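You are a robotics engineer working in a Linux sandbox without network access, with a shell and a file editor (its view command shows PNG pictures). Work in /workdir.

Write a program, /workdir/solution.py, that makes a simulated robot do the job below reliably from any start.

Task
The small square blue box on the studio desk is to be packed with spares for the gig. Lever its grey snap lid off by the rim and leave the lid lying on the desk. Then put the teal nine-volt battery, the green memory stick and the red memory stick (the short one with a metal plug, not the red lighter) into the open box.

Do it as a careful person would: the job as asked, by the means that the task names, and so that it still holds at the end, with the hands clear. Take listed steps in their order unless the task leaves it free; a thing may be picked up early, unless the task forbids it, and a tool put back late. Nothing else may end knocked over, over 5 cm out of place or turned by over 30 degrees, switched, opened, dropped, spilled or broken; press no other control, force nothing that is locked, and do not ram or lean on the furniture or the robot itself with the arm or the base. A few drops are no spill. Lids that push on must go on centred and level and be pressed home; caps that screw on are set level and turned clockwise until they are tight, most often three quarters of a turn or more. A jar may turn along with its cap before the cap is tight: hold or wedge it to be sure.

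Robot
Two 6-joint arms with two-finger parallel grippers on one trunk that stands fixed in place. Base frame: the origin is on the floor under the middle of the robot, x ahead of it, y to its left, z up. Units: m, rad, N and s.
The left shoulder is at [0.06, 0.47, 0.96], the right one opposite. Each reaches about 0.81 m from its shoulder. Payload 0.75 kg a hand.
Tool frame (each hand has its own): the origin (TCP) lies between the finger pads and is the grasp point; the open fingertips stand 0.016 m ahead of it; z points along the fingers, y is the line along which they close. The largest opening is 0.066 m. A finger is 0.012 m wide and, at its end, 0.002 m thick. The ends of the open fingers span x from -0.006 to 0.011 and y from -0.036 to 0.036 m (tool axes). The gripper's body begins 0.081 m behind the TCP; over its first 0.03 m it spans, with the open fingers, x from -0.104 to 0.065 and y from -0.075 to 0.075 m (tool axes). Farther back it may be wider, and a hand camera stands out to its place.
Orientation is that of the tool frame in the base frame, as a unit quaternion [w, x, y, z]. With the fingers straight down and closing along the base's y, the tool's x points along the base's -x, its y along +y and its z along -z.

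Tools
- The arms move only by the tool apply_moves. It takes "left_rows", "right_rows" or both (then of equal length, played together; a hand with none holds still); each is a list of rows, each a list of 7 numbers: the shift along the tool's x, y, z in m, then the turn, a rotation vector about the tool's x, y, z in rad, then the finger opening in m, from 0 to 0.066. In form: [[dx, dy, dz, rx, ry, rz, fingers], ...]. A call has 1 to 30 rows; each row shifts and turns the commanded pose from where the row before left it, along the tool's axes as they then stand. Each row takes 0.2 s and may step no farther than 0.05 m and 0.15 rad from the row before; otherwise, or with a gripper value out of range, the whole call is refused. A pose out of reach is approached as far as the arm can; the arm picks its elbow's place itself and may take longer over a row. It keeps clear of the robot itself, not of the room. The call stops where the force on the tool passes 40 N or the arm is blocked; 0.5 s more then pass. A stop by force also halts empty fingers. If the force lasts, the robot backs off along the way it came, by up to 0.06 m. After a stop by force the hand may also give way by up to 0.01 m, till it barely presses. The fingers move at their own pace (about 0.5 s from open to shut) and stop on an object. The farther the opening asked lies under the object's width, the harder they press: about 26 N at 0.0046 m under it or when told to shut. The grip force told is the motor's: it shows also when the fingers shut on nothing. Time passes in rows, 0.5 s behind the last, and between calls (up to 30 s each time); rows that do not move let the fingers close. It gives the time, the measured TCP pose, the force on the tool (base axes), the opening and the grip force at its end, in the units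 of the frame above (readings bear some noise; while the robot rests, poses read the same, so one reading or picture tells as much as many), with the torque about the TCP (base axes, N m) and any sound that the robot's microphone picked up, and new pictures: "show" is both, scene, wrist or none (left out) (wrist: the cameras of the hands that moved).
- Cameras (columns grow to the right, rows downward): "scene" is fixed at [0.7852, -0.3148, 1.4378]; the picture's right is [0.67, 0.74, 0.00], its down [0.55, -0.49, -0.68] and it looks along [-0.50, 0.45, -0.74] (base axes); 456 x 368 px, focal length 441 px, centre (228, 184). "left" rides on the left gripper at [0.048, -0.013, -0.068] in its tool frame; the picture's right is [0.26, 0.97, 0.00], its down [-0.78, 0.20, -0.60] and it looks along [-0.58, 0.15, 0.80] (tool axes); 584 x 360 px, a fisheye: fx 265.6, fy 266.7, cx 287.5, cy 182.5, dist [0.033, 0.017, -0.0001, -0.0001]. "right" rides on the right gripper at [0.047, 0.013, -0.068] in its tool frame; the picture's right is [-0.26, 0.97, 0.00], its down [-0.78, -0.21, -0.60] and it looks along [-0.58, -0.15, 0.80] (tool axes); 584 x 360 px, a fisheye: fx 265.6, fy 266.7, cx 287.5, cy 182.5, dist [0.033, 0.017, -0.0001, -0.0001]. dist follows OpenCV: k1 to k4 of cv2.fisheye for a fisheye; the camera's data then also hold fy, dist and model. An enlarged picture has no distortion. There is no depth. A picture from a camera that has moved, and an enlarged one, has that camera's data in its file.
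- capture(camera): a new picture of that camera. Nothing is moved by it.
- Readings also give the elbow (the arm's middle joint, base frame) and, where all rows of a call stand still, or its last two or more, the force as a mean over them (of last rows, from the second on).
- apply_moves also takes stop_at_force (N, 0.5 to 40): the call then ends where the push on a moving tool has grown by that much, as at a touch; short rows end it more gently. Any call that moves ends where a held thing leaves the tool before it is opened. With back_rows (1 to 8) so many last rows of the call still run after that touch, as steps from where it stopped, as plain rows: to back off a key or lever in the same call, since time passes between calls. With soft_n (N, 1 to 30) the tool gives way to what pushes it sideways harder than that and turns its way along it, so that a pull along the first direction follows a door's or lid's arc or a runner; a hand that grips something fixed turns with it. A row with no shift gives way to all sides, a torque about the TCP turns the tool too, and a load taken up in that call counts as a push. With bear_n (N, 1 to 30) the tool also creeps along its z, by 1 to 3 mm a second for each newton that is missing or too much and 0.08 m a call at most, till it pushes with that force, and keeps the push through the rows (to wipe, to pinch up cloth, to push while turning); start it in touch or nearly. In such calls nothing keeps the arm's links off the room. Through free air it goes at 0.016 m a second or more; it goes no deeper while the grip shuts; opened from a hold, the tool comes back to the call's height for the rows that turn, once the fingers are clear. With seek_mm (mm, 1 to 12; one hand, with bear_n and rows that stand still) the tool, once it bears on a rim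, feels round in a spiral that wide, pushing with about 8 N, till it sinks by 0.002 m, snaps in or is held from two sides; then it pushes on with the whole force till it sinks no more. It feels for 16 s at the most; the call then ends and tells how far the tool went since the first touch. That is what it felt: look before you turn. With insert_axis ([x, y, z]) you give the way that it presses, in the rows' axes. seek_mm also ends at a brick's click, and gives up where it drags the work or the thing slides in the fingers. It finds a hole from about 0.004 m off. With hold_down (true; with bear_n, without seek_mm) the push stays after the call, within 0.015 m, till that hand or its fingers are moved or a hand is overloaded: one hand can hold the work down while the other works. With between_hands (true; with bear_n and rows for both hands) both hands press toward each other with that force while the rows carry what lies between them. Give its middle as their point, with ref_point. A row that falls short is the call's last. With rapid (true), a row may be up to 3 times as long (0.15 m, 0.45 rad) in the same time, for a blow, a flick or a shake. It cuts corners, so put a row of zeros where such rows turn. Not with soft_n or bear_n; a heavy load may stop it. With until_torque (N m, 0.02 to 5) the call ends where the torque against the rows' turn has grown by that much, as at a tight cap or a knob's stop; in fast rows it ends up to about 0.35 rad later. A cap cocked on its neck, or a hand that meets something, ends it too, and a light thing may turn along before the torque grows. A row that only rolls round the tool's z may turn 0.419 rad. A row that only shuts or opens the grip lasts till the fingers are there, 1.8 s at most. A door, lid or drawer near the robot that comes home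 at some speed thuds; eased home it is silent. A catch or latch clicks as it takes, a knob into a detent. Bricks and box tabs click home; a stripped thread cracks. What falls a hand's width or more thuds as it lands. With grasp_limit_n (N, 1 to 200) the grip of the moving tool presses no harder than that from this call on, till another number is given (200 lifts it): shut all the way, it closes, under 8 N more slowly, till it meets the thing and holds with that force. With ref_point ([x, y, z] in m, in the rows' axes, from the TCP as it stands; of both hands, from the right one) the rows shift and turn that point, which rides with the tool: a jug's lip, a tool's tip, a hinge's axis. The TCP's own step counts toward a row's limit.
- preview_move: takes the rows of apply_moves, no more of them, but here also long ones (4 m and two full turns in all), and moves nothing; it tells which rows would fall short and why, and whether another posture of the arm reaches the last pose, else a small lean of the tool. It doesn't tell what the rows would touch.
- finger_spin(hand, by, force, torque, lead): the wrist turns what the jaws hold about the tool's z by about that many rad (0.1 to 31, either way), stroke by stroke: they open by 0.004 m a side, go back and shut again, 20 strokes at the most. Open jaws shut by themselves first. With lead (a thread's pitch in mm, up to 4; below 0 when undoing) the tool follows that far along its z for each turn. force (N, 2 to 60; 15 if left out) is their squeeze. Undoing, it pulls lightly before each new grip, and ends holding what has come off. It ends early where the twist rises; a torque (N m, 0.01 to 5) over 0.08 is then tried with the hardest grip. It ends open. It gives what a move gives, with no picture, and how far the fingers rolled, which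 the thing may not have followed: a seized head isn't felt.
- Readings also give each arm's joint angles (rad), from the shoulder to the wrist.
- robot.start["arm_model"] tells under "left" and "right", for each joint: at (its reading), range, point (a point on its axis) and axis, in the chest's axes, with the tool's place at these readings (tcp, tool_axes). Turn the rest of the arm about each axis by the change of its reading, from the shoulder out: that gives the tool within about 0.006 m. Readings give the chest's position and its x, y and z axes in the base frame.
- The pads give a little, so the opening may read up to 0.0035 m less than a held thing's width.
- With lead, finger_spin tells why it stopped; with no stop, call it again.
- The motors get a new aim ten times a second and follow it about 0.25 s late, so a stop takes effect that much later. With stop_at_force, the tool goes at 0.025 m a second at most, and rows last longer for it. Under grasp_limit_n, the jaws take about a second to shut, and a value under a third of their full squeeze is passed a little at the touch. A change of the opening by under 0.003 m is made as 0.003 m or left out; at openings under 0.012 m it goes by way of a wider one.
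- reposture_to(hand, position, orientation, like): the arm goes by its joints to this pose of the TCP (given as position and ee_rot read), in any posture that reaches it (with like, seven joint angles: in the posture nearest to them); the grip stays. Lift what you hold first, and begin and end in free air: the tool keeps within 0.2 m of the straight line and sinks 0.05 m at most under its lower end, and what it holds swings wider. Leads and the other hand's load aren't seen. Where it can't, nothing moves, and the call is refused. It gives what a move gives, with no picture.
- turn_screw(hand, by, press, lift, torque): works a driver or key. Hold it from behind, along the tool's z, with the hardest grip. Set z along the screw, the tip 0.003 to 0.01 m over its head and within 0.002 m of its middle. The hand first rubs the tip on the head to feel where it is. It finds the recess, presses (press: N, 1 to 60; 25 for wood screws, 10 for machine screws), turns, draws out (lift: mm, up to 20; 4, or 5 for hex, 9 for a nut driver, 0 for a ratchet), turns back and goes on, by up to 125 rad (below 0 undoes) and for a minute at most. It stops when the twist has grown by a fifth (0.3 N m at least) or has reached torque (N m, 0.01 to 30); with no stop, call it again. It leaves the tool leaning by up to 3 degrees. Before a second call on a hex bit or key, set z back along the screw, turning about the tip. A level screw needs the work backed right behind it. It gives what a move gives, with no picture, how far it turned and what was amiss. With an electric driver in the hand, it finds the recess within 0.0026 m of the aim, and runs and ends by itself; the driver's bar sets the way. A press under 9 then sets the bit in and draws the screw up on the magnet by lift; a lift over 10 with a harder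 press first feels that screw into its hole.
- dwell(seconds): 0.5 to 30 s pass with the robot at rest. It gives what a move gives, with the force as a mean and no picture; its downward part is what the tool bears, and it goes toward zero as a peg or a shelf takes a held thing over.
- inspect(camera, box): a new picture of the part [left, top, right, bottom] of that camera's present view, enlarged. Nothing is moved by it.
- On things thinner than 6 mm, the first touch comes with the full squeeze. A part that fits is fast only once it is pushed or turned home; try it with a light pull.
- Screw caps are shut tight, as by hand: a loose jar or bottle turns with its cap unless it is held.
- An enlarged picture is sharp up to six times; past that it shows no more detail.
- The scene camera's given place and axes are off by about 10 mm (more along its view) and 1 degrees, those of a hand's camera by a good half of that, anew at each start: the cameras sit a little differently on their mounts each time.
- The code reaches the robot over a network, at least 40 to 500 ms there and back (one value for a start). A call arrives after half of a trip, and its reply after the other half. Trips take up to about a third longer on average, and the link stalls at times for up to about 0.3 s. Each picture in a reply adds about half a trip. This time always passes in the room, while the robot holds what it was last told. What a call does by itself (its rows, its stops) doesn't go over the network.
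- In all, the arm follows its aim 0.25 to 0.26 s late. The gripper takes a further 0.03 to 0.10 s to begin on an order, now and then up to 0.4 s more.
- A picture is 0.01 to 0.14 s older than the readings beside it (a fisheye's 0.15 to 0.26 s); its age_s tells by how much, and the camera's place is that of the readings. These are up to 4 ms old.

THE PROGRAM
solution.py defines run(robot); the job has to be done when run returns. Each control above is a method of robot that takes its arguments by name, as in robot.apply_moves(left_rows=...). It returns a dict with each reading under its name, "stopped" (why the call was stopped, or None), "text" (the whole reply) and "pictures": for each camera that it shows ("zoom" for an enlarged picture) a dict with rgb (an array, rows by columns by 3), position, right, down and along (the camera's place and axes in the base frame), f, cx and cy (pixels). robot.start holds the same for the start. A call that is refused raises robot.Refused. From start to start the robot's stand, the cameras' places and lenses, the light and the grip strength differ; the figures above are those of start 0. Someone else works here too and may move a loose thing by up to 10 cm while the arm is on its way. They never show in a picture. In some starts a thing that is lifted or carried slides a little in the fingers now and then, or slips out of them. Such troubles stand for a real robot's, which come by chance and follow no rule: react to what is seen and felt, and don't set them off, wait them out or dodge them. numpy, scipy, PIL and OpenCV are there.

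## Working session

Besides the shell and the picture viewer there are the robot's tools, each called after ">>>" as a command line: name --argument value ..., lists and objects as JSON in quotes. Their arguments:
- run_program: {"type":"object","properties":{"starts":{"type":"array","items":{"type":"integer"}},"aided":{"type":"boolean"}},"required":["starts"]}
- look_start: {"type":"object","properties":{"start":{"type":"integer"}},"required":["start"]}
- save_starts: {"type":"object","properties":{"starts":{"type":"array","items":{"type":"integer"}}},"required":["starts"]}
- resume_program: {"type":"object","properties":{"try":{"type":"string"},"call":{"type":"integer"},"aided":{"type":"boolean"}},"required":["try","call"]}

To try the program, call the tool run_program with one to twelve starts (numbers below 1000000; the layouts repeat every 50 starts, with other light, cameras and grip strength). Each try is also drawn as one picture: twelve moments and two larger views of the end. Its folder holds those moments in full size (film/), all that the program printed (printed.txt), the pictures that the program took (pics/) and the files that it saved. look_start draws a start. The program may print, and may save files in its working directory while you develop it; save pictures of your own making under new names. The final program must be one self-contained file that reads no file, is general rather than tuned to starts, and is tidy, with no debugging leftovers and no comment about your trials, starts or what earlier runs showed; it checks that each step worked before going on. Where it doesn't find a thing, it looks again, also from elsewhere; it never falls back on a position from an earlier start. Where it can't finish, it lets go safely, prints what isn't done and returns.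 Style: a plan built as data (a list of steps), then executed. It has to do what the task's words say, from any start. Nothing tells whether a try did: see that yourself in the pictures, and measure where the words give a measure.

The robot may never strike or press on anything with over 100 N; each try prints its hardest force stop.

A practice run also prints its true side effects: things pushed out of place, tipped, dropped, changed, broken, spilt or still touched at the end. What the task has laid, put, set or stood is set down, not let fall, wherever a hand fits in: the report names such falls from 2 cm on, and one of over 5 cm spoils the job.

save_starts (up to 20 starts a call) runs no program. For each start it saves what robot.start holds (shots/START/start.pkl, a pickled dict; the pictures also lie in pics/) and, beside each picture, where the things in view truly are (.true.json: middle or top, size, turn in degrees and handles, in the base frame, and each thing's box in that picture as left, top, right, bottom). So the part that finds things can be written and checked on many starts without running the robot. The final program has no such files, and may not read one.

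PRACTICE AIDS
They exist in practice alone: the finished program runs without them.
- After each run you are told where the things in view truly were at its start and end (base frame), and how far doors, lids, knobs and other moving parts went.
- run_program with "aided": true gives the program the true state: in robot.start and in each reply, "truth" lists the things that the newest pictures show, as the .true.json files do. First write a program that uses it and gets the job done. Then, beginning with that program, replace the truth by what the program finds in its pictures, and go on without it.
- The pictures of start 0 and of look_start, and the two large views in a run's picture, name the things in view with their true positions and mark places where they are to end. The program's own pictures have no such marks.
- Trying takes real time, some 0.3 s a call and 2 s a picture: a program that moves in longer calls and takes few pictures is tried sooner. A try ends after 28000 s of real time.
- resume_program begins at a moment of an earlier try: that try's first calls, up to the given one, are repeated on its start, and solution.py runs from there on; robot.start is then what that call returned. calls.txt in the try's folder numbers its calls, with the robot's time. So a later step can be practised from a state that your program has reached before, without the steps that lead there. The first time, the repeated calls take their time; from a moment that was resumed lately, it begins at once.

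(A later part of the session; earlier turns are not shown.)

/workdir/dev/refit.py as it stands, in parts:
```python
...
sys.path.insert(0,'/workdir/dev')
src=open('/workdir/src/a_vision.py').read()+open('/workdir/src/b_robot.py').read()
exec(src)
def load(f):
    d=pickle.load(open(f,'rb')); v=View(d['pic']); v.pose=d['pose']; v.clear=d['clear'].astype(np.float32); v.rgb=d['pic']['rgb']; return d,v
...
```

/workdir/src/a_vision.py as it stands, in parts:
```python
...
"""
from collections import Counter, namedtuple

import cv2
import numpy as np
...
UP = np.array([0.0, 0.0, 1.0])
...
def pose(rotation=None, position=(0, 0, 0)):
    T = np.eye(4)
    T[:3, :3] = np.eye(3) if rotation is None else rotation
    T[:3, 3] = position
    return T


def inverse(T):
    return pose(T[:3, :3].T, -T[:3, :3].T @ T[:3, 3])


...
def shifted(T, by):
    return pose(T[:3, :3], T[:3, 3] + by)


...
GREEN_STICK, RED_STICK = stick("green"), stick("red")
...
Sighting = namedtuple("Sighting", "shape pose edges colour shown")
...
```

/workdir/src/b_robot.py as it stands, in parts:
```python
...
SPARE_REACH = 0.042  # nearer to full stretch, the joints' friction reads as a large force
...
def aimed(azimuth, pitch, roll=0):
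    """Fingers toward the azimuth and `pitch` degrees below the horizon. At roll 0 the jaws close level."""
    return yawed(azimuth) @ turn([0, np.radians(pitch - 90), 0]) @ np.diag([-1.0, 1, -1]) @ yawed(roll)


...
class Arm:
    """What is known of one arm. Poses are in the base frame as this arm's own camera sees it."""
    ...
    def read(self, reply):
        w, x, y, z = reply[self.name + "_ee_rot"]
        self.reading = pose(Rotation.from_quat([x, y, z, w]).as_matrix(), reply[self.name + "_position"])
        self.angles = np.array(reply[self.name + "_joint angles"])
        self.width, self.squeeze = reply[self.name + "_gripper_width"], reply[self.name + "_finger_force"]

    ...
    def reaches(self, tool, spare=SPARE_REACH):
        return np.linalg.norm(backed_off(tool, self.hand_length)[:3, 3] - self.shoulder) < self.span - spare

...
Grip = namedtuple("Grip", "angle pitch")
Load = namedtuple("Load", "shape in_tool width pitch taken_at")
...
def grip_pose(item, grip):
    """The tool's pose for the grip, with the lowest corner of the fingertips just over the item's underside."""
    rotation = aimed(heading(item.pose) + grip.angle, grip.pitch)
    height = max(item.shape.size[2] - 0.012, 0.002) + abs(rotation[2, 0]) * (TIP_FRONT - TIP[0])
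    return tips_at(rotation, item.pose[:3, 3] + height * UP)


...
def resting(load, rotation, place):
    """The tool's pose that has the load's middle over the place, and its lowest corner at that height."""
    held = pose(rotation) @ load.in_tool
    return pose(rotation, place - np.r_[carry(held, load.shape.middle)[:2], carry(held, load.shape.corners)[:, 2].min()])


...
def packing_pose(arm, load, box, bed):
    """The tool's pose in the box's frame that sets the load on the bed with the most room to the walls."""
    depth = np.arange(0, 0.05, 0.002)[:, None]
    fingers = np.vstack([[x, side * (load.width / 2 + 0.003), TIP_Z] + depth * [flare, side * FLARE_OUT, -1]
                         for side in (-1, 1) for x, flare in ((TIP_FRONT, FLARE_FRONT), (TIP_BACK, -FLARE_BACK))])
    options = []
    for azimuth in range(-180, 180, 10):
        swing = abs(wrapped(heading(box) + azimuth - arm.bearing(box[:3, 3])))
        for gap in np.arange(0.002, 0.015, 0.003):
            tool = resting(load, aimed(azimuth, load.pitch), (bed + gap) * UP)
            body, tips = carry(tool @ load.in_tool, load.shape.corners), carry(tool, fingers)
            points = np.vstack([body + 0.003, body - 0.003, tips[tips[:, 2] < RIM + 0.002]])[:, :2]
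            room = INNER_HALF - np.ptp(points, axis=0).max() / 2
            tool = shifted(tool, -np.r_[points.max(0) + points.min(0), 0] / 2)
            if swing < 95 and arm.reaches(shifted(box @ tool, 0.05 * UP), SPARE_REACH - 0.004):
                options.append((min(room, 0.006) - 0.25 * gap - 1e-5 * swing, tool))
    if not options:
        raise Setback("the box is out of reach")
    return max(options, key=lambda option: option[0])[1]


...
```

```bash
cd /workdir && python3 - <<'EOF'
s=open('src/b_robot.py').read()
s=s.replace('''        for gap in np.arange(0.002, 0.015, 0.003):
            tool = resting(load, aimed(azimuth, load.pitch), (bed + gap) * UP)''','''        for gap, slant in product(np.arange(0.002, 0.015, 0.003), (0, 4, 8)) if swing < 95 else ():
            tool = resting(load, aimed(azimuth, load.pitch - slant), (bed + gap) * UP)''')
s=s.replace('''            if swing < 95 and arm.reaches(shifted(box @ tool, 0.05 * UP), SPARE_REACH - 0.004):
                options.append((min(room, 0.006) - 0.25 * gap - 1e-5 * swing, tool))''','''            if arm.reaches(shifted(box @ tool, 0.05 * UP), SPARE_REACH - 0.004):
                options.append((min(room, 0.006) - 0.25 * gap - 4e-4 * slant - 1e-5 * swing, tool))''')
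open('src/b_robot.py','w').write(s)
s=open('src/a_vision.py').read()
s=s.replace("from collections import Counter, namedtuple\n","from collections import Counter, namedtuple\nfrom itertools import product\n")
open('src/a_vision.py','w').write(s)
EOF
./build.sh; python3 - <<'EOF'
import sys,pickle,time,numpy as np
src=open('/workdir/src/a_vision.py').read()+open('/workdir/src/b_robot.py').read(); exec(src)
st=pickle.load(open('/workdir/shots/0/start.pkl','rb')); arm=Arm('left',st)
it=Sighting(GREEN_STICK,pose(None,[.4,0,.75]),1,1,1)
for pitch in (76,82,86):
    g=Grip(0,pitch); load=Load(GREEN_STICK,inverse(grip_pose(it,g))@it.pose,.018,pitch,None)
    t=time.time(); T=packing_pose(arm,load,pose(None,[.495,.075,.75]),.021); print(pitch,np.degrees(np.arcsin(-T[2,2])),T[:3,3],time.time()-t)
EOF
```

```text
1275 solution.py
76 76.0 [-3.12677955e-05 -3.13785600e-04  4.24117224e-02] 0.030069828033447266
82 81.99999999999997 [ 0.00126864 -0.00140454  0.04192984] 0.03167009353637695
86 81.99999999999997 [ 0.00140174 -0.00151622  0.04338026] 0.02945733070373535
```

>>> run_program --starts '[18,19,20,21,22,23,24,25,26,27,28,29]' --aided true

```text
start 18: the program ran to its end; ended at 272 s after 158 calls; force stops 0; side effects: none; picture: runs/052_start18/film.png
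truly, at the start (base frame, m): ear plug box middle [0.49, 0.08, 0.771], turned -90.0 degrees; nine volt battery middle [0.53, -0.14, 0.792], turned -90.0 degrees; memory stick middle [0.476, -0.08, 0.787], turned -90.0 degrees; memory stick middle [0.566, -0.07, 0.787], turned -90.0 degrees; ear plug box lid middle [0.49, 0.08, 0.803], turned -90.0 degrees; white adapter lead middle [0.565, 0.027, 0.759]; video adapter middle [0.62, 0.115, 0.755], turned 76.0 degrees; usb plug middle [0.566, 0.02, 0.754], turned 80.0 degrees; laptop lid middle [0.526, -0.191, 0.78], turned to -0.0 degrees (shut 0.0, open 103.0); loose usb cable middle [0.659, 0.132, 0.755]; usb plug middle [0.677, 0.266, 0.754], turned -62.0 degrees; laptop middle [0.533, -0.191, 0.761], turned -86.0 degrees
truly, at the end (base frame, m): ear plug box middle [0.49, 0.089, 0.771], turned -87.0 degrees; nine volt battery middle [0.487, 0.091, 0.762], turned -86.0 degrees; memory stick middle [0.487, 0.09, 0.783], turned -127.0 degrees; memory stick middle [0.491, 0.088, 0.775], turned -127.0 degrees; ear plug box lid middle [0.494, 0.224, 0.761], turned -91.0 degrees; laptop lid middle [0.526, -0.191, 0.78], turned to -0.0 degrees (shut 0.0, open 103.0); first f key middle [0.514, -0.524, 0.856], turned to -0.0 degrees (shut 0.0, open 4.0); laptop middle [0.533, -0.191, 0.761], turned -86.0 degrees; first f sharp key middle [0.534, -0.536, 0.865], turned to -0.0 degrees (shut 0.0, open 6.0); first g sharp key middle [0.534, -0.559, 0.865], turned to -0.0 degrees (shut 0.0, open 6.0); first a sharp key middle [0.534, -0.581, 0.865], turned to -0.0 degrees (shut 0.0, open 6.0); keys fader middle [0.464, -0.636, 0.815], slid to -0.0 (shut 0.0, open 0.08); video adapter middle [0.62, 0.115, 0.755], turned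 76.0 degrees; guitar fader middle [0.464, -0.671, 0.815], slid to -0.0 (shut 0.0, open 0.08); white adapter lead middle [0.565, 0.027, 0.759]; usb plug middle [0.677, 0.266, 0.754], turned -62.0 degrees
truly, parts that move: laptop lid turns from 0 (shut) to 103 (open) degrees: -0 at the start, -0 to -0 on the way, -0 at the end; snare fader slides from 0 (shut) to 80 (open) mm: -0 at the start, -0 to -0 on the way, -0 at the end; hats fader slides from 0 (shut) to 80 (open) mm: -0 at the start, -0 to -0 on the way, -0 at the end; bass fader slides from 0 (shut) to 80 (open) mm: -0 at the start, -0 to -0 on the way, -0 at the end; keys fader slides from 0 (shut) to 80 (open) mm: -0 at the start, -0 to -0 on the way, -0 at the end; guitar fader slides from 0 (shut) to 80 (open) mm: -0 at the start, -0 to -0 on the way, -0 at the end; kick fader slides from 0 (shut) to 80 (open) mm: -0 at the start, -0 to -0 on the way, -0 at the end; first f key turns from 0 (shut) to 4 (open) degrees: -0 at the start, -0 to -0 on the way, -0 at the end
put the battery into the box: the battery has moved
Done.

start 19: the program ran to its end; ended at 320 s after 185 calls; force stops 0; side effects: none; picture: runs/052_start19/film.png
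truly, at the start (base frame, m): ear plug box middle [0.49, 0.13, 0.771], turned -90.0 degrees; nine volt battery middle [0.53, -0.09, 0.792], turned -90.0 degrees; memory stick middle [0.476, -0.03, 0.787], turned -90.0 degrees; memory stick middle [0.566, -0.02, 0.787], turned -90.0 degrees; laptop lid middle [0.526, -0.141, 0.78], turned to -0.0 degrees (shut 0.0, open 103.0); laptop middle [0.533, -0.141, 0.761], turned -86.0 degrees; ear plug box lid middle [0.49, 0.13, 0.803], turned -90.0 degrees; white adapter lead middle [0.565, 0.077, 0.759]; usb plug middle [0.566, 0.07, 0.754], turned 80.0 degrees; kick fader middle [0.464, -0.448, 0.815], slid to -0.0 (shut 0.0, open 0.08); jack plug middle [0.622, 0.056, 0.754], turned 13.0 degrees; first f key middle [0.514, -0.474, 0.856], turned to -0.0 degrees (shut 0.0, open 4.0); snare fader middle [0.464, -0.483, 0.815], slid to -0.0 (shut 0.0, open 0.08); usb plug middle [0.674, 0.031, 0.754], turned 38.0 degrees; first f sharp key middle [0.534, -0.486, 0.865], turned to -0.0 degrees (shut 0.0, open 6.0); first g key middle [0.51, -0.498, 0.855], turned to -0.0 degrees (shut 0.0, open 4.0)
truly, at the end (base frame, m): ear plug box middle [0.489, 0.132, 0.771], turned -96.0 degrees; nine volt battery middle [0.485, 0.132, 0.762], turned -96.0 degrees; memory stick middle [0.491, 0.132, 0.783], turned -137.0 degrees; memory stick middle [0.49, 0.13, 0.775], turned -136.0 degrees; ear plug box lid middle [0.495, 0.264, 0.761], turned -99.0 degrees; bass fader middle [0.464, -0.552, 0.815], slid to -0.0 (shut 0.0, open 0.08); laptop lid middle [0.526, -0.141, 0.78], turned to -0.0 degrees (shut 0.0, open 103.0); red keyboard octave down button middle [0.625, -0.421, 0.88], slid to -0.0 (shut 0.0, open 0.002);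 keys fader middle [0.464, -0.586, 0.815], slid to -0.0 (shut 0.0, open 0.08); laptop middle [0.533, -0.141, 0.761], turned -86.0 degrees; guitar fader middle [0.464, -0.621, 0.815], slid to -0.0 (shut 0.0, open 0.08); second f key middle [0.516, -0.631, 0.856], turned to -0.0 degrees (shut 0.0, open 4.0); red keyboard cutoff knob middle [0.607, -0.56, 0.886], turned to 108.0 degrees (shut 0.0, open 270.0); white adapter lead middle [0.565, 0.077, 0.759]; video adapter middle [0.62, 0.165, 0.755], turned 76.0 degrees; usb plug middle [0.566, 0.07, 0.754], turned 80.0 degrees
truly, parts that move: laptop lid turns from 0 (shut) to 103 (open) degrees: -0 at the start, -0 to -0 on the way, -0 at the end; kick fader slides from 0 (shut) to 80 (open) mm: -0 at the start, -0 to -0 on the way, -0 at the end; first f key turns from 0 (shut) to 4 (open) degrees: -0 at the start, -0 to -0 on the way, -0 at the end; snare fader slides from 0 (shut) to 80 (open) mm: -0 at the start, -0 to -0 on the way, -0 at the end; first f sharp key turns from 0 (shut) to 6 (open) degrees: -0 at the start, -0 to -0 on the way, -0 at the end; first g key turns from 0 (shut) to 4 (open) degrees: -0 at the start, -0 to -0 on the way, -0 at the end; red keyboard octave down button slides from 0 (shut) to 2 (open) mm: -0 at the start, -0 to -0 on the way, -0 at the end; hats fader slides from 0 (shut) to 80 (open) mm: -0 at the start, -0 to -0 on the way, -0 at the end
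put the green memory stick into the box: the green memory stick cannot be brought within reach
put the green memory stick into the box: the green memory stick cannot be brought within reach
put the green memory stick into the box: the green memory stick cannot be brought within reach
put the green memory stick into the box: the green memory stick cannot be brought within reach
put the green memory stick into the box: the green memory stick cannot be brought within reach
Done.

start 20: the program ran to its end; ended at 188 s after 106 calls; force stops 0; side effects: none; picture: runs/052_start20/film.png
truly, at the start (base frame, m): ear plug box middle [0.39, 0.08, 0.771], turned -90.0 degrees; nine volt battery middle [0.43, -0.14, 0.792], turned -90.0 degrees; memory stick middle [0.376, -0.08, 0.787], turned -90.0 degrees; memory stick middle [0.466, -0.07, 0.787], turned -90.0 degrees; ear plug box lid middle [0.39, 0.08, 0.803], turned -90.0 degrees; laptop lid middle [0.426, -0.191, 0.78], turned to -0.0 degrees (shut 0.0, open 103.0); laptop middle [0.433, -0.191, 0.761], turned -86.0 degrees; white adapter lead middle [0.465, 0.027, 0.759]; usb plug middle [0.466, 0.02, 0.754], turned 80.0 degrees; jack plug middle [0.522, 0.006, 0.754], turned 13.0 degrees; video adapter middle [0.52, 0.115, 0.755], turned 76.0 degrees; usb plug middle [0.574, -0.019, 0.754], turned 38.0 degrees; loose usb cable middle [0.56, 0.131, 0.755]; usb plug middle [0.577, 0.265, 0.754], turned -62.0 degrees; usb hub lead middle [0.628, -0.226, 0.754]; usb hub middle [0.666, -0.07, 0.76], turned -78.0 degrees
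truly, at the end (base frame, m): ear plug box middle [0.395, 0.08, 0.771], turned -93.0 degrees; nine volt battery middle [0.401, 0.08, 0.762], turned -15.0 degrees; memory stick middle [0.395, 0.082, 0.783], turned -44.0 degrees; memory stick middle [0.396, 0.081, 0.775], turned -43.0 degrees; laptop lid middle [0.426, -0.191, 0.78], turned to -0.0 degrees (shut 0.0, open 103.0); kick fader middle [0.364, -0.498, 0.815], slid to -0.0 (shut 0.0, open 0.08); ear plug box lid middle [0.413, 0.195, 0.761], turned -98.0 degrees; first f key middle [0.414, -0.524, 0.856], turned to -0.0 degrees (shut 0.0, open 4.0); laptop middle [0.433, -0.191, 0.761], turned -86.0 degrees; snare fader middle [0.364, -0.533, 0.815], slid to -0.0 (shut 0.0, open 0.08); first f sharp key middle [0.434, -0.536, 0.865], turned to -0.0 degrees (shut 0.0, open 6.0); first g key middle [0.41, -0.548, 0.855], turned to -0.0 degrees (shut 0.0, open 4.0); red keyboard octave down button middle [0.525, -0.471, 0.88], slid to -0.0 (shut 0.0, open 0.002); first g sharp key middle [0.434, -0.559, 0.865], turned to -0.0 degrees (shut 0.0, open 6.0); first a key middle [0.41, -0.57, 0.855], turned to -0.0 degrees (shut 0.0, open 4.0); hats fader middle [0.364, -0.567, 0.815], slid to -0.0 (shut 0.0, open 0.08)
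truly, parts that move: laptop lid turns from 0 (shut) to 103 (open) degrees: -0 at the start, -0 to -0 on the way, -0 at the end; kick fader slides from 0 (shut) to 80 (open) mm: -0 at the start, -0 to -0 on the way, -0 at the end; first f key turns from 0 (shut) to 4 (open) degrees: -0 at the start, -0 to -0 on the way, -0 at the end; snare fader slides from 0 (shut) to 80 (open) mm: -0 at the start, -0 to -0 on the way, -0 at the end; first f sharp key turns from 0 (shut) to 6 (open) degrees: -0 at the start, -0 to -0 on the way, -0 at the end; first g key turns from 0 (shut) to 4 (open) degrees: -0 at the start, -0 to -0 on the way, -0 at the end; first g sharp key turns from 0 (shut) to 6 (open) degrees: -0 at the start, -0 to -0 on the way, -0 at the end; first a key turns from 0 (shut) to 4 (open) degrees: -0 at the start, -0 to -0 on the way, -0 at the end
put the red memory stick into the box: the red memory stick has moved
Done.

start 21: the program ran to its end; ended at 324 s after 158 calls; force stops 0; side effects: none; picture: runs/052_start21/film.png
truly, at the start (base frame, m): ear plug box middle [0.44, 0.13, 0.771], turned -90.0 degrees; nine volt battery middle [0.48, -0.09, 0.792], turned -90.0 degrees; memory stick middle [0.426, -0.03, 0.787], turned -90.0 degrees; memory stick middle [0.516, -0.02, 0.787], turned -90.0 degrees; ear plug box lid middle [0.44, 0.13, 0.803], turned -90.0 degrees; laptop lid middle [0.476, -0.141, 0.78], turned to -0.0 degrees (shut 0.0, open 103.0); laptop middle [0.483, -0.141, 0.761], turned -86.0 degrees; white adapter lead middle [0.515, 0.077, 0.759]; usb plug middle [0.516, 0.07, 0.754], turned 80.0 degrees; video adapter middle [0.57, 0.165, 0.755], turned 76.0 degrees; jack plug middle [0.572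, 0.056, 0.754], turned 13.0 degrees; loose usb cable middle [0.61, 0.181, 0.755]
truly, at the end (base frame, m): ear plug box middle [0.461, 0.14, 0.771], turned -56.0 degrees; nine volt battery middle [0.463, 0.136, 0.762], turned -145.0 degrees; memory stick middle [0.465, 0.141, 0.783], turned -105.0 degrees; memory stick middle [0.462, 0.14, 0.775], turned -94.0 degrees; snare fader middle [0.414, -0.483, 0.815], slid to -0.0 (shut 0.0, open 0.08); ear plug box lid middle [0.479, 0.253, 0.761], turned -100.0 degrees; hats fader middle [0.414, -0.517, 0.815], slid to -0.0 (shut 0.0, open 0.08); laptop lid middle [0.476, -0.141, 0.78], turned to -0.0 degrees (shut 0.0, open 103.0); first b key middle [0.465, -0.544, 0.856], turned to -0.0 degrees (shut 0.0, open 4.0); red keyboard octave down button middle [0.575, -0.421, 0.88], slid to -0.0 (shut 0.0, open 0.002); bass fader middle [0.414, -0.552, 0.815], slid to -0.0 (shut 0.0, open 0.08); red keyboard arp button middle [0.575, -0.451, 0.88], slid to -0.0 (shut 0.0, open 0.002); laptop middle [0.483, -0.141, 0.761], turned -86.0 degrees; second c key middle [0.465, -0.564, 0.856], turned to -0.0 degrees (shut 0.0, open 4.0); red keyboard hold button middle [0.576, -0.481, 0.88], slid to -0.0 (shut 0.0, open 0.002); keys fader middle [0.414, -0.586, 0.815], slid to -0.0 (shut 0.0, open 0.08)
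truly, parts that move: laptop lid turns from 0 (shut) to 103 (open) degrees: -0 at the start, -0 to -0 on the way, -0 at the end; kick fader slides from 0 (shut) to 80 (open) mm: -0 at the start, -0 to -0 on the way, -0 at the end; first f key turns from 0 (shut) to 4 (open) degrees: -0 at the start, -0 to -0 on the way, -0 at the end; snare fader slides from 0 (shut) to 80 (open) mm: -0 at the start, -0 to -0 on the way, -0 at the end; first g key turns from 0 (shut) to 4 (open) degrees: -0 at the start, -0 to -0 on the way, -0 at the end; first f sharp key turns from 0 (shut) to 6 (open) degrees: -0 at the start, -0 to -0 on the way, -0 at the end; hats fader slides from 0 (shut) to 80 (open) mm: -0 at the start, -0 to -0 on the way, -0 at the end; first a key turns from 0 (shut) to 4 (open) degrees: -0 at the start, -0 to -0 on the way, -0 at the end
put the red memory stick into the box: the red memory stick has moved
Done.

start 22: the program ran to its end; ended at 156 s after 94 calls; force stops 0; side effects: none; picture: runs/052_start22/film.png
truly, at the start (base frame, m): ear plug box middle [0.44, 0.03, 0.771], turned -90.0 degrees; nine volt battery middle [0.48, -0.19, 0.792], turned -90.0 degrees; memory stick middle [0.426, -0.13, 0.787], turned -90.0 degrees; memory stick middle [0.516, -0.12, 0.787], turned -90.0 degrees; ear plug box lid middle [0.44, 0.03, 0.803], turned -90.0 degrees; laptop lid middle [0.476, -0.241, 0.78], turned to -0.0 degrees (shut 0.0, open 103.0); laptop middle [0.483, -0.241, 0.761], turned -86.0 degrees; white adapter lead middle [0.515, -0.023, 0.759]; usb plug middle [0.516, -0.03, 0.754], turned 80.0 degrees; video adapter middle [0.57, 0.065, 0.755], turned 76.0 degrees; jack plug middle [0.572, -0.044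, 0.754], turned 13.0 degrees; loose usb cable middle [0.609, 0.082, 0.755]; usb plug middle [0.627, 0.216, 0.754], turned -62.0 degrees; usb plug middle [0.624, -0.069, 0.754], turned 38.0 degrees
truly, at the end (base frame, m): ear plug box middle [0.436, 0.021, 0.771], turned -90.0 degrees; nine volt battery middle [0.441, 0.017, 0.762], turned -26.0 degrees; memory stick middle [0.436, 0.023, 0.783], turned -40.0 degrees; memory stick middle [0.437, 0.023, 0.775], turned -40.0 degrees; laptop lid middle [0.476, -0.241, 0.78], turned to -0.0 degrees (shut 0.0, open 103.0); laptop middle [0.483, -0.241, 0.761], turned -86.0 degrees; ear plug box lid middle [0.448, 0.146, 0.761], turned -91.0 degrees; first f key middle [0.464, -0.574, 0.856], turned to -0.0 degrees (shut 0.0, open 4.0); first f sharp key middle [0.484, -0.586, 0.865], turned to -0.0 degrees (shut 0.0, open 6.0); red keyboard octave down button middle [0.575, -0.521, 0.88], slid to -0.0 (shut 0.0, open 0.002); first g sharp key middle [0.484, -0.609, 0.865], turned to -0.0 degrees (shut 0.0, open 6.0); first a sharp key middle [0.484, -0.631, 0.865], turned to -0.0 degrees (shut 0.0, open 6.0); usb plug middle [0.627, 0.216, 0.754], turned -62.0 degrees; second c key middle [0.465, -0.664, 0.856], turned to -0.0 degrees (shut 0.0, open 4.0); white adapter lead middle [0.515, -0.023, 0.759]; usb plug middle [0.516, -0.03, 0.754], turned 80.0 degrees
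truly, parts that move: laptop lid turns from 0 (shut) to 103 (open) degrees: -0 at the start, -0 to -0 on the way, -0 at the end; kick fader slides from 0 (shut) to 80 (open) mm: -0 at the start, -0 to -0 on the way, -0 at the end; first f key turns from 0 (shut) to 4 (open) degrees: -0 at the start, -0 to -0 on the way, -0 at the end; snare fader slides from 0 (shut) to 80 (open) mm: -0 at the start, -0 to -0 on the way, -0 at the end; first g key turns from 0 (shut) to 4 (open) degrees: -0 at the start, -0 to -0 on the way, -0 at the end; hats fader slides from 0 (shut) to 80 (open) mm: -0 at the start, -0 to -0 on the way, -0 at the end; first a key turns from 0 (shut) to 4 (open) degrees: -0 at the start, -0 to -0 on the way, -0 at the end; first f sharp key turns from 0 (shut) to 6 (open) degrees: -0 at the start, -0 to -0 on the way, -0 at the end
put the green memory stick into the box: the green memory stick has moved
put the green memory stick into the box: the green memory stick has moved
Done.

start 23: the program ran to its end; ended at 318 s after 153 calls; force stops 0; side effects: none; picture: runs/052_start23/film.png
truly, at the start (base frame, m): ear plug box middle [0.44, 0.08, 0.771], turned -90.0 degrees; nine volt battery middle [0.48, -0.14, 0.792], turned -90.0 degrees; memory stick middle [0.426, -0.08, 0.787], turned -90.0 degrees; memory stick middle [0.516, -0.07, 0.787], turned -90.0 degrees; ear plug box lid middle [0.44, 0.08, 0.803], turned -90.0 degrees; laptop lid middle [0.476, -0.191, 0.78], turned to -0.0 degrees (shut 0.0, open 103.0); laptop middle [0.483, -0.191, 0.761], turned -86.0 degrees; white adapter lead middle [0.515, 0.027, 0.759]; usb plug middle [0.516, 0.02, 0.754], turned 80.0 degrees; video adapter middle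 [0.57, 0.115, 0.755], turned 76.0 degrees; loose usb cable middle [0.61, 0.131, 0.755]; jack plug middle [0.572, 0.006, 0.754], turned 13.0 degrees
truly, at the end (base frame, m): ear plug box middle [0.434, 0.08, 0.771], turned -88.0 degrees; nine volt battery middle [0.433, 0.08, 0.762], turned -176.0 degrees; memory stick middle [0.439, 0.082, 0.783], turned -139.0 degrees; memory stick middle [0.437, 0.082, 0.775], turned -138.0 degrees; ear plug box lid middle [0.441, 0.199, 0.761], turned -93.0 degrees; kick fader middle [0.414, -0.498, 0.815], slid to -0.0 (shut 0.0, open 0.08); laptop lid middle [0.476, -0.191, 0.78], turned to -0.0 degrees (shut 0.0, open 103.0); first f key middle [0.464, -0.524, 0.856], turned to -0.0 degrees (shut 0.0, open 4.0); snare fader middle [0.414, -0.533, 0.815], slid to -0.0 (shut 0.0, open 0.08); laptop middle [0.483, -0.191, 0.761], turned -86.0 degrees; first g key middle [0.46, -0.548, 0.855], turned to -0.0 degrees (shut 0.0, open 4.0); first f sharp key middle [0.484, -0.536, 0.865], turned to -0.0 degrees (shut 0.0, open 6.0); hats fader middle [0.414, -0.567, 0.815], slid to -0.0 (shut 0.0, open 0.08); first g sharp key middle [0.484, -0.559, 0.865], turned to -0.0 degrees (shut 0.0, open 6.0); first a key middle [0.46, -0.57, 0.855], turned to -0.0 degrees (shut 0.0, open 4.0); first a sharp key middle [0.484, -0.581, 0.865], turned to -0.0 degrees (shut 0.0, open 6.0)
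truly, parts that move: laptop lid turns from 0 (shut) to 103 (open) degrees: -0 at the start, -0 to -0 on the way, -0 at the end; kick fader slides from 0 (shut) to 80 (open) mm: -0 at the start, -0 to -0 on the way, -0 at the end; first f key turns from 0 (shut) to 4 (open) degrees: -0 at the start, -0 to -0 on the way, -0 at the end; snare fader slides from 0 (shut) to 80 (open) mm: -0 at the start, -0 to -0 on the way, -0 at the end; first g key turns from 0 (shut) to 4 (open) degrees: -0 at the start, -0 to -0 on the way, -0 at the end; first f sharp key turns from 0 (shut) to 6 (open) degrees: -0 at the start, -0 to -0 on the way, -0 at the end; hats fader slides from 0 (shut) to 80 (open) mm: -0 at the start, -0 to -0 on the way, -0 at the end; first g sharp key turns from 0 (shut) to 6 (open) degrees: -0 at the start, -0 to -0 on the way, -0 at the end
lever the lid off and lay it on the desk: the lid is not lying on the desk
Done.

start 24: the program ran to its end; ended at 192 s after 108 calls; force stops 7, the hardest at 40 N; side effects: none; picture: runs/052_start24/film.png
truly, at the start (base frame, m): ear plug box middle [0.49, 0.08, 0.771], turned -90.0 degrees; nine volt battery middle [0.53, -0.14, 0.792], turned -90.0 degrees; memory stick middle [0.476, -0.08, 0.787], turned -90.0 degrees; memory stick middle [0.566, -0.07, 0.787], turned -90.0 degrees; ear plug box lid middle [0.49, 0.08, 0.803], turned -90.0 degrees; laptop lid middle [0.526, -0.191, 0.78], turned to -0.0 degrees (shut 0.0, open 103.0); laptop middle [0.533, -0.191, 0.761], turned -86.0 degrees; white adapter lead middle [0.565, 0.027, 0.759]; video adapter middle [0.62, 0.115, 0.755], turned 76.0 degrees; jack plug middle [0.622, 0.006, 0.754], turned 13.0 degrees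; loose usb cable middle [0.66, 0.131, 0.755]
truly, at the end (base frame, m): ear plug box middle [0.488, 0.078, 0.771], turned -95.0 degrees; nine volt battery middle [0.413, -0.008, 0.758], turned -98.0 degrees; memory stick middle [0.476, -0.08, 0.787], turned -90.0 degrees; memory stick middle [0.566, -0.07, 0.787], turned -90.0 degrees; ear plug box lid middle [0.489, 0.208, 0.761], turned -106.0 degrees; kick fader middle [0.464, -0.498, 0.815], slid to -0.0 (shut 0.0, open 0.08); laptop lid middle [0.526, -0.191, 0.78], turned to -0.0 degrees (shut 0.0, open 103.0); snare fader middle [0.464, -0.533, 0.815], slid to -0.0 (shut 0.0, open 0.08); first f key middle [0.514, -0.524, 0.856], turned to -0.0 degrees (shut 0.0, open 4.0); laptop middle [0.533, -0.191, 0.761], turned -86.0 degrees; first g key middle [0.51, -0.548, 0.855], turned to -0.0 degrees (shut 0.0, open 4.0); first f sharp key middle [0.534, -0.536, 0.865], turned to -0.0 degrees (shut 0.0, open 6.0); hats fader middle [0.464, -0.567, 0.815], slid to -0.0 (shut 0.0, open 0.08); first a key middle [0.51, -0.57, 0.855], turned to -0.0 degrees (shut 0.0, open 4.0); first g sharp key middle [0.534, -0.559, 0.865], turned to -0.0 degrees (shut 0.0, open 6.0); red keyboard octave down button middle [0.625, -0.471, 0.88], slid to -0.0 (shut 0.0, open 0.002)
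truly, parts that move: laptop lid turns from 0 (shut) to 103 (open) degrees: -0 at the start, -0 to -0 on the way, -0 at the end; kick fader slides from 0 (shut) to 80 (open) mm: -0 at the start, -0 to -0 on the way, -0 at the end; snare fader slides from 0 (shut) to 80 (open) mm: -0 at the start, -0 to -0 on the way, -0 at the end; first f key turns from 0 (shut) to 4 (open) degrees: -0 at the start, -0 to -0 on the way, -0 at the end; first g key turns from 0 (shut) to 4 (open) degrees: -0 at the start, -0 to -0 on the way, -0 at the end; first f sharp key turns from 0 (shut) to 6 (open) degrees: -0 at the start, -0 to -0 on the way, -0 at the end; hats fader slides from 0 (shut) to 80 (open) mm: -0 at the start, -0 to -0 on the way, -0 at the end; first a key turns from 0 (shut) to 4 (open) degrees: -0 at the start, -0 to -0 on the way, -0 at the end
put the battery into the box: stopped in row 6 (left hand): the held thing left the tool; the commanded pose is now the measured one
put the battery into the box: stopped in row 4 (left hand): the force on the tool passed its limit at 40 N (the readings are from after the stop); the commanded pose is now the measured one
put the battery into the box: stopped in row 4 (left hand): the force on the tool passed its limit at 40 N (the readings are from after the stop); the commanded pose is now the measured one
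put the battery into the box: stopped in row 4 (left hand): the force on the tool passed its limit at 40 N (the readings are from after the stop); the commanded pose is now the measured one
put the battery into the box: stopped in row 4 (left hand): the force on the tool passed its limit at 40 N (the readings are from after the stop); the commanded pose is now the measured one
put the battery into the box: stopped in row 4 (left hand): the force on the tool passed its limit at 40 N (the readings are from after the stop); the commanded pose is now the measured one
put the battery into the box: stopped in row 4 (left hand): the force on the tool passed its limit at 40 N (the readings are from after the stop); the commanded pose is now the measured one
put the battery into the box: stopped in row 4 (left hand): the force on the tool passed its limit at 40 N (the readings are from after the stop); the commanded pose is now the measured one
Not done: put the battery into the box; put the green memory stick into the box; put the red memory stick into the box

start 25: the program ran to its end; ended at 152 s after 69 calls; force stops 1, the hardest at 40 N; side effects: none; picture: runs/052_start25/film.png
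truly, at the start (base frame, m): ear plug box middle [0.49, 0.13, 0.771], turned -90.0 degrees; nine volt battery middle [0.53, -0.09, 0.792], turned -90.0 degrees; memory stick middle [0.476, -0.03, 0.787], turned -90.0 degrees; memory stick middle [0.566, -0.02, 0.787], turned -90.0 degrees; laptop lid middle [0.526, -0.141, 0.78], turned to -0.0 degrees (shut 0.0, open 103.0); ear plug box lid middle [0.49, 0.13, 0.803], turned -90.0 degrees; laptop middle [0.533, -0.141, 0.761], turned -86.0 degrees; white adapter lead middle [0.565, 0.077, 0.759]; usb plug middle [0.566, 0.07, 0.754], turned 80.0 degrees; jack plug middle [0.622, 0.056, 0.754], turned 13.0 degrees; video adapter middle [0.62, 0.165, 0.755], turned 76.0 degrees; loose usb cable middle [0.66, 0.181, 0.755]; usb plug middle [0.677, 0.315, 0.754], turned -62.0 degrees; usb plug middle [0.674, 0.031, 0.754], turned 38.0 degrees; kick fader middle [0.464, -0.448, 0.815], slid to -0.0 (shut 0.0, open 0.08)
truly, at the end (base frame, m): ear plug box middle [0.528, 0.125, 0.771], turned -77.0 degrees; nine volt battery middle [0.53, -0.09, 0.792], turned -90.0 degrees; memory stick middle [0.476, -0.03, 0.787], turned -90.0 degrees; memory stick middle [0.566, -0.02, 0.787], turned -90.0 degrees; ear plug box lid middle [0.529, 0.116, 0.803], turned -146.0 degrees; bass fader middle [0.464, -0.552, 0.815], slid to -0.0 (shut 0.0, open 0.08); laptop lid middle [0.526, -0.141, 0.78], turned to -0.0 degrees (shut 0.0, open 103.0); laptop middle [0.533, -0.141, 0.761], turned -86.0 degrees; keys fader middle [0.464, -0.586, 0.815], slid to -0.0 (shut 0.0, open 0.08); guitar fader middle [0.464, -0.621, 0.815], slid to -0.0 (shut 0.0, open 0.08); white adapter lead middle [0.565, 0.077, 0.759]; video adapter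 middle [0.62, 0.165, 0.755], turned 76.0 degrees; usb plug middle [0.566, 0.07, 0.754], turned 80.0 degrees; red keyboard cutoff knob middle [0.607, -0.56, 0.886], turned to 108.0 degrees (shut 0.0, open 270.0); vocal fader middle [0.464, -0.655, 0.815], slid to -0.0 (shut 0.0, open 0.08); usb plug middle [0.677, 0.315, 0.754], turned -62.0 degrees
truly, parts that move: laptop lid turns from 0 (shut) to 103 (open) degrees: -0 at the start, -0 to -0 on the way, -0 at the end; kick fader slides from 0 (shut) to 80 (open) mm: -0 at the start, -0 to -0 on the way, -0 at the end; snare fader slides from 0 (shut) to 80 (open) mm: -0 at the start, -0 to -0 on the way, -0 at the end; first f key turns from 0 (shut) to 4 (open) degrees: -0 at the start, -0 to -0 on the way, -0 at the end; first g key turns from 0 (shut) to 4 (open) degrees: -0 at the start, -0 to -0 on the way, -0 at the end; hats fader slides from 0 (shut) to 80 (open) mm: -0 at the start, -0 to -0 on the way, -0 at the end; first a key turns from 0 (shut) to 4 (open) degrees: -0 at the start, -0 to -0 on the way, -0 at the end; bass fader slides from 0 (shut) to 80 (open) mm: -0 at the start, -0 to -0 on the way, -0 at the end
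lever the lid off and lay it on the desk: stopped in row 2 (right hand): the force on the tool passed its limit at 40 N (the readings are from after the stop); the commanded pose is now the measured one
lever the lid off and lay it on the desk: the lid slipped out of the fingers
lever the lid off and lay it on the desk: the box is out of reach
lever the lid off and lay it on the desk: the box is out of reach
lever the lid off and lay it on the desk: the box is out of reach
lever the lid off and lay it on the desk: the box is out of reach
lever the lid off and lay it on the desk: the box is out of reach
lever the lid off and lay it on the desk: the box is out of reach
Not done: lever the lid off and lay it on the desk; put the battery into the box; put the green memory stick into the box; put the red memory stick into the box

start 26: the program ran to its end; ended at 469 s after 225 calls; force stops 3, the hardest at 40 N; side effects: none; picture: runs/052_start26/film.png
truly, at the start (base frame, m): ear plug box middle [0.39, 0.08, 0.771], turned -90.0 degrees; nine volt battery middle [0.43, -0.14, 0.792], turned -90.0 degrees; memory stick middle [0.376, -0.08, 0.787], turned -90.0 degrees; memory stick middle [0.466, -0.07, 0.787], turned -90.0 degrees; laptop lid middle [0.426, -0.191, 0.78], turned to -0.0 degrees (shut 0.0, open 103.0); laptop middle [0.433, -0.191, 0.761], turned -86.0 degrees; ear plug box lid middle [0.39, 0.08, 0.803], turned -90.0 degrees; white adapter lead middle [0.465, 0.027, 0.759]; usb plug middle [0.466, 0.02, 0.754], turned 80.0 degrees; jack plug middle [0.522, 0.006, 0.754], turned 13.0 degrees; usb plug middle [0.574, -0.019, 0.754], turned 38.0 degrees; video adapter middle [0.52, 0.115, 0.755], turned 76.0 degrees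; usb hub lead middle [0.628, -0.226, 0.754]; loose usb cable middle [0.56, 0.131, 0.755]; usb hub middle [0.666, -0.07, 0.76], turned -78.0 degrees; lighter middle [0.649, 0.032, 0.757], turned -164.0 degrees
truly, at the end (base frame, m): ear plug box middle [0.382, 0.088, 0.771], turned -92.0 degrees; nine volt battery middle [0.387, 0.087, 0.762], turned -12.0 degrees; memory stick middle [0.388, 0.091, 0.783], turned -43.0 degrees; memory stick middle [0.384, 0.09, 0.775], turned -41.0 degrees; ear plug box lid middle [0.392, 0.214, 0.761], turned -94.0 degrees; laptop lid middle [0.426, -0.191, 0.78], turned to -0.0 degrees (shut 0.0, open 103.0); kick fader middle [0.364, -0.498, 0.815], slid to -0.0 (shut 0.0, open 0.08); laptop middle [0.433, -0.191, 0.761], turned -86.0 degrees; first f key middle [0.414, -0.524, 0.856], turned to -0.0 degrees (shut 0.0, open 4.0); snare fader middle [0.364, -0.533, 0.815], slid to -0.0 (shut 0.0, open 0.08); first g key middle [0.41, -0.548, 0.855], turned to -0.0 degrees (shut 0.0, open 4.0); first a key middle [0.41, -0.57, 0.855], turned to -0.0 degrees (shut 0.0, open 4.0); hats fader middle [0.364, -0.567, 0.815], slid to -0.0 (shut 0.0, open 0.08); first b key middle [0.415, -0.594, 0.856], turned to -0.0 degrees (shut 0.0, open 4.0); bass fader middle [0.364, -0.602, 0.815], slid to -0.0 (shut 0.0, open 0.08); usb plug middle [0.577, 0.265, 0.754], turned -62.0 degrees
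truly, parts that move: laptop lid turns from 0 (shut) to 103 (open) degrees: -0 at the start, -0 to -0 on the way, -0 at the end; kick fader slides from 0 (shut) to 80 (open) mm: -0 at the start, -0 to -0 on the way, -0 at the end; first f key turns from 0 (shut) to 4 (open) degrees: -0 at the start, -0 to -0 on the way, -0 at the end; snare fader slides from 0 (shut) to 80 (open) mm: -0 at the start, -0 to -0 on the way, -0 at the end; first f sharp key turns from 0 (shut) to 6 (open) degrees: -0 at the start, -0 to -0 on the way, -0 at the end; first g key turns from 0 (shut) to 4 (open) degrees: -0 at the start, -0 to -0 on the way, -0 at the end; first g sharp key turns from 0 (shut) to 6 (open) degrees: -0 at the start, -0 to -0 on the way, -0 at the end; first a key turns from 0 (shut) to 4 (open) degrees: -0 at the start, -0 to -0 on the way, -0 at the end
lever the lid off and lay it on the desk: the lid's snap did not let go
lever the lid off and lay it on the desk: the box has moved
lever the lid off and lay it on the desk: the box is not where it was
lever the lid off and lay it on the desk: the box has moved
put the green memory stick into the box: stopped in row 1 (right hand): the force on the tool passed its limit at 40 N (the readings are from after the stop); the commanded pose is now the measured one
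put the red memory stick into the box: the red memory stick has moved
put the red memory stick into the box: the red memory stick has moved
put the red memory stick into the box: stopped in row 1 (right hand): the force on the tool passed its limit at 40 N (the readings are from after the stop); the commanded pose is now the measured one
put the red memory stick into the box: stopped in row 1 (right hand): the force on the tool passed its limit at 40 N (the readings are from after the stop); the commanded pose is now the measured one
put the red memory stick into the box: the red memory stick has moved
Done.

start 27: the program ran to its end; ended at 290 s after 161 calls; force stops 0; side effects: none; picture: runs/052_start27/film.png
truly, at the start (base frame, m): ear plug box middle [0.44, 0.13, 0.771], turned -90.0 degrees; nine volt battery middle [0.48, -0.09, 0.792], turned -90.0 degrees; memory stick middle [0.426, -0.03, 0.787], turned -90.0 degrees; memory stick middle [0.516, -0.02, 0.787], turned -90.0 degrees; laptop lid middle [0.476, -0.141, 0.78], turned to -0.0 degrees (shut 0.0, open 103.0); laptop middle [0.483, -0.141, 0.761], turned -86.0 degrees; ear plug box lid middle [0.44, 0.13, 0.803], turned -90.0 degrees; white adapter lead middle [0.515, 0.077, 0.759]; usb plug middle [0.516, 0.07, 0.754], turned 80.0 degrees; jack plug middle [0.572, 0.056, 0.754], turned 13.0 degrees; video adapter middle [0.57, 0.165, 0.755], turned 76.0 degrees; loose usb cable middle [0.61, 0.181, 0.755]; usb plug middle [0.624, 0.031, 0.754], turned 38.0 degrees; kick fader middle [0.414, -0.448, 0.815], slid to -0.0 (shut 0.0, open 0.08); red keyboard octave down button middle [0.575, -0.421, 0.88], slid to -0.0 (shut 0.0, open 0.002); usb plug middle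 [0.627, 0.315, 0.754], turned -62.0 degrees
truly, at the end (base frame, m): ear plug box middle [0.442, 0.136, 0.771], turned -95.0 degrees; nine volt battery middle [0.442, 0.136, 0.762], turned -91.0 degrees; memory stick middle [0.442, 0.135, 0.783], turned -139.0 degrees; memory stick middle [0.44, 0.134, 0.775], turned -137.0 degrees; kick fader middle [0.414, -0.448, 0.815], slid to -0.0 (shut 0.0, open 0.08); ear plug box lid middle [0.433, 0.262, 0.761], turned -105.0 degrees; snare fader middle [0.414, -0.483, 0.815], slid to -0.0 (shut 0.0, open 0.08); hats fader middle [0.414, -0.517, 0.815], slid to -0.0 (shut 0.0, open 0.08); first a key middle [0.46, -0.52, 0.855], turned to -0.0 degrees (shut 0.0, open 4.0); laptop lid middle [0.476, -0.141, 0.78], turned to -0.0 degrees (shut 0.0, open 103.0); first b key middle [0.465, -0.544, 0.856], turned to -0.0 degrees (shut 0.0, open 4.0); bass fader middle [0.414, -0.552, 0.815], slid to -0.0 (shut 0.0, open 0.08); laptop middle [0.483, -0.141, 0.761], turned -86.0 degrees; second c key middle [0.465, -0.564, 0.856], turned to -0.0 degrees (shut 0.0, open 4.0); keys fader middle [0.414, -0.586, 0.815], slid to -0.0 (shut 0.0, open 0.08); second d key middle [0.461, -0.588, 0.855], turned to -0.0 degrees (shut 0.0, open 4.0)
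truly, parts that move: laptop lid turns from 0 (shut) to 103 (open) degrees: -0 at the start, -0 to -0 on the way, -0 at the end; kick fader slides from 0 (shut) to 80 (open) mm: -0 at the start, -0 to -0 on the way, -0 at the end; red keyboard octave down button slides from 0 (shut) to 2 (open) mm: -0 at the start, -0 to -0 on the way, -0 at the end; first f key turns from 0 (shut) to 4 (open) degrees: -0 at the start, -0 to -0 on the way, -0 at the end; snare fader slides from 0 (shut) to 80 (open) mm: -0 at the start, -0 to -0 on the way, -0 at the end; first g key turns from 0 (shut) to 4 (open) degrees: -0 at the start, -0 to -0 on the way, -0 at the end; hats fader slides from 0 (shut) to 80 (open) mm: -0 at the start, -0 to -0 on the way, -0 at the end; first a key turns from 0 (shut) to 4 (open) degrees: -0 at the start, -0 to -0 on the way, -0 at the end
put the battery into the box: stopped in row 8 (right hand): the held thing left the tool; the commanded pose is now the measured one
put the red memory stick into the box: the red memory stick has moved
Done.

start 28: the program ran to its end; ended at 186 s after 109 calls; force stops 0; side effects: none; picture: runs/052_start28/film.png
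truly, at the start (base frame, m): ear plug box middle [0.44, 0.03, 0.771], turned -90.0 degrees; nine volt battery middle [0.48, -0.19, 0.792], turned -90.0 degrees; memory stick middle [0.426, -0.13, 0.787], turned -90.0 degrees; memory stick middle [0.516, -0.12, 0.787], turned -90.0 degrees; ear plug box lid middle [0.44, 0.03, 0.803], turned -90.0 degrees; white adapter lead middle [0.515, -0.023, 0.759]; usb plug middle [0.516, -0.03, 0.754], turned 80.0 degrees; video adapter middle [0.57, 0.065, 0.755], turned 76.0 degrees; laptop lid middle [0.476, -0.241, 0.78], turned to -0.0 degrees (shut 0.0, open 103.0); loose usb cable middle [0.61, 0.081, 0.755]; jack plug middle [0.572, -0.044, 0.754], turned 13.0 degrees; laptop middle [0.483, -0.241, 0.761], turned -86.0 degrees; usb plug middle [0.627, 0.215, 0.754], turned -62.0 degrees; usb plug middle [0.624, -0.069, 0.754], turned 38.0 degrees; loose audio cable middle [0.702, 0.058, 0.763]; loose usb cable middle [0.703, 0.031, 0.758]
truly, at the end (base frame, m): ear plug box middle [0.447, 0.029, 0.771], turned -92.0 degrees; nine volt battery middle [0.453, 0.027, 0.762], turned -12.0 degrees; memory stick middle [0.447, 0.034, 0.783], turned -49.0 degrees; memory stick middle [0.449, 0.031, 0.775], turned -42.0 degrees; laptop lid middle [0.476, -0.241, 0.78], turned to -0.0 degrees (shut 0.0, open 103.0); laptop middle [0.483, -0.241, 0.761], turned -86.0 degrees; ear plug box lid middle [0.447, 0.164, 0.761], turned -100.0 degrees; kick fader middle [0.414, -0.548, 0.815], slid to -0.0 (shut 0.0, open 0.08); first f key middle [0.464, -0.574, 0.856], turned to -0.0 degrees (shut 0.0, open 4.0); snare fader middle [0.414, -0.583, 0.815], slid to -0.0 (shut 0.0, open 0.08); first g key middle [0.46, -0.598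, 0.855], turned to -0.0 degrees (shut 0.0, open 4.0); hats fader middle [0.414, -0.617, 0.815], slid to -0.0 (shut 0.0, open 0.08); first a key middle [0.46, -0.62, 0.855], turned to -0.0 degrees (shut 0.0, open 4.0); first a sharp key middle [0.484, -0.631, 0.865], turned to -0.0 degrees (shut 0.0, open 6.0); first b key middle [0.465, -0.644, 0.856], turned to -0.0 degrees (shut 0.0, open 4.0); bass fader middle [0.414, -0.652, 0.815], slid to -0.0 (shut 0.0, open 0.08)
truly, parts that move: laptop lid turns from 0 (shut) to 103 (open) degrees: -0 at the start, -0 to -0 on the way, -0 at the end; kick fader slides from 0 (shut) to 80 (open) mm: -0 at the start, -0 to -0 on the way, -0 at the end; first f key turns from 0 (shut) to 4 (open) degrees: -0 at the start, -0 to -0 on the way, -0 at the end; snare fader slides from 0 (shut) to 80 (open) mm: -0 at the start, -0 to -0 on the way, -0 at the end; first f sharp key turns from 0 (shut) to 6 (open) degrees: -0 at the start, -0 to -0 on the way, -0 at the end; first g key turns from 0 (shut) to 4 (open) degrees: -0 at the start, -0 to -0 on the way, -0 at the end; hats fader slides from 0 (shut) to 80 (open) mm: -0 at the start, -0 to -0 on the way, -0 at the end; first a key turns from 0 (shut) to 4 (open) degrees: -0 at the start, -0 to -0 on the way, -0 at the end
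put the battery into the box: the battery has moved
put the battery into the box: the battery has moved
Done.

start 29: the program ran to its end; ended at 276 s after 158 calls; force stops 0; side effects: none; picture: runs/052_start29/film.png
truly, at the start (base frame, m): ear plug box middle [0.44, 0.08, 0.771], turned -90.0 degrees; nine volt battery middle [0.48, -0.14, 0.792], turned -90.0 degrees; memory stick middle [0.426, -0.08, 0.787], turned -90.0 degrees; memory stick middle [0.516, -0.07, 0.787], turned -90.0 degrees; ear plug box lid middle [0.44, 0.08, 0.803], turned -90.0 degrees; white adapter lead middle [0.515, 0.027, 0.759]; laptop lid middle [0.476, -0.191, 0.78], turned to -0.0 degrees (shut 0.0, open 103.0); usb plug middle [0.516, 0.02, 0.754], turned 80.0 degrees; video adapter middle [0.57, 0.115, 0.755], turned 76.0 degrees; laptop middle [0.483, -0.191, 0.761], turned -86.0 degrees; loose usb cable middle [0.61, 0.131, 0.755]; jack plug middle [0.572, 0.006, 0.754], turned 13.0 degrees; usb plug middle [0.627, 0.265, 0.754], turned -62.0 degrees; usb plug middle [0.624, -0.019, 0.754], turned 38.0 degrees; loose audio cable middle [0.702, 0.108, 0.763]; loose usb cable middle [0.703, 0.081, 0.758]
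truly, at the end (base frame, m): ear plug box middle [0.442, 0.088, 0.771], turned -86.0 degrees; nine volt battery middle [0.442, 0.088, 0.762], turned -179.0 degrees; memory stick middle [0.443, 0.088, 0.783], turned -136.0 degrees; memory stick middle [0.443, 0.086, 0.775], turned -137.0 degrees; ear plug box lid middle [0.452, 0.218, 0.761], turned -92.0 degrees; kick fader middle [0.414, -0.498, 0.815], slid to -0.0 (shut 0.0, open 0.08); laptop lid middle [0.476, -0.191, 0.78], turned to -0.0 degrees (shut 0.0, open 103.0); snare fader middle [0.414, -0.533, 0.815], slid to -0.0 (shut 0.0, open 0.08); laptop middle [0.483, -0.191, 0.761], turned -86.0 degrees; first g key middle [0.46, -0.548, 0.855], turned to -0.0 degrees (shut 0.0, open 4.0); hats fader middle [0.414, -0.567, 0.815], slid to -0.0 (shut 0.0, open 0.08); first a key middle [0.46, -0.57, 0.855], turned to -0.0 degrees (shut 0.0, open 4.0); first b key middle [0.465, -0.594, 0.856], turned to -0.0 degrees (shut 0.0, open 4.0); bass fader middle [0.414, -0.602, 0.815], slid to -0.0 (shut 0.0, open 0.08); second c key middle [0.465, -0.614, 0.856], turned to -0.0 degrees (shut 0.0, open 4.0); keys fader middle [0.414, -0.636, 0.815], slid to -0.0 (shut 0.0, open 0.08)
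truly, parts that move: laptop lid turns from 0 (shut) to 103 (open) degrees: -0 at the start, -0 to -0 on the way, -0 at the end; kick fader slides from 0 (shut) to 80 (open) mm: -0 at the start, -0 to -0 on the way, -0 at the end; first f key turns from 0 (shut) to 4 (open) degrees: -0 at the start, -0 to -0 on the way, -0 at the end; snare fader slides from 0 (shut) to 80 (open) mm: -0 at the start, -0 to -0 on the way, -0 at the end; first g key turns from 0 (shut) to 4 (open) degrees: -0 at the start, -0 to -0 on the way, -0 at the end; first f sharp key turns from 0 (shut) to 6 (open) degrees: -0 at the start, -0 to -0 on the way, -0 at the end; hats fader slides from 0 (shut) to 80 (open) mm: -0 at the start, -0 to -0 on the way, -0 at the end; first g sharp key turns from 0 (shut) to 6 (open) degrees: -0 at the start, -0 to -0 on the way, -0 at the end
Done.
```

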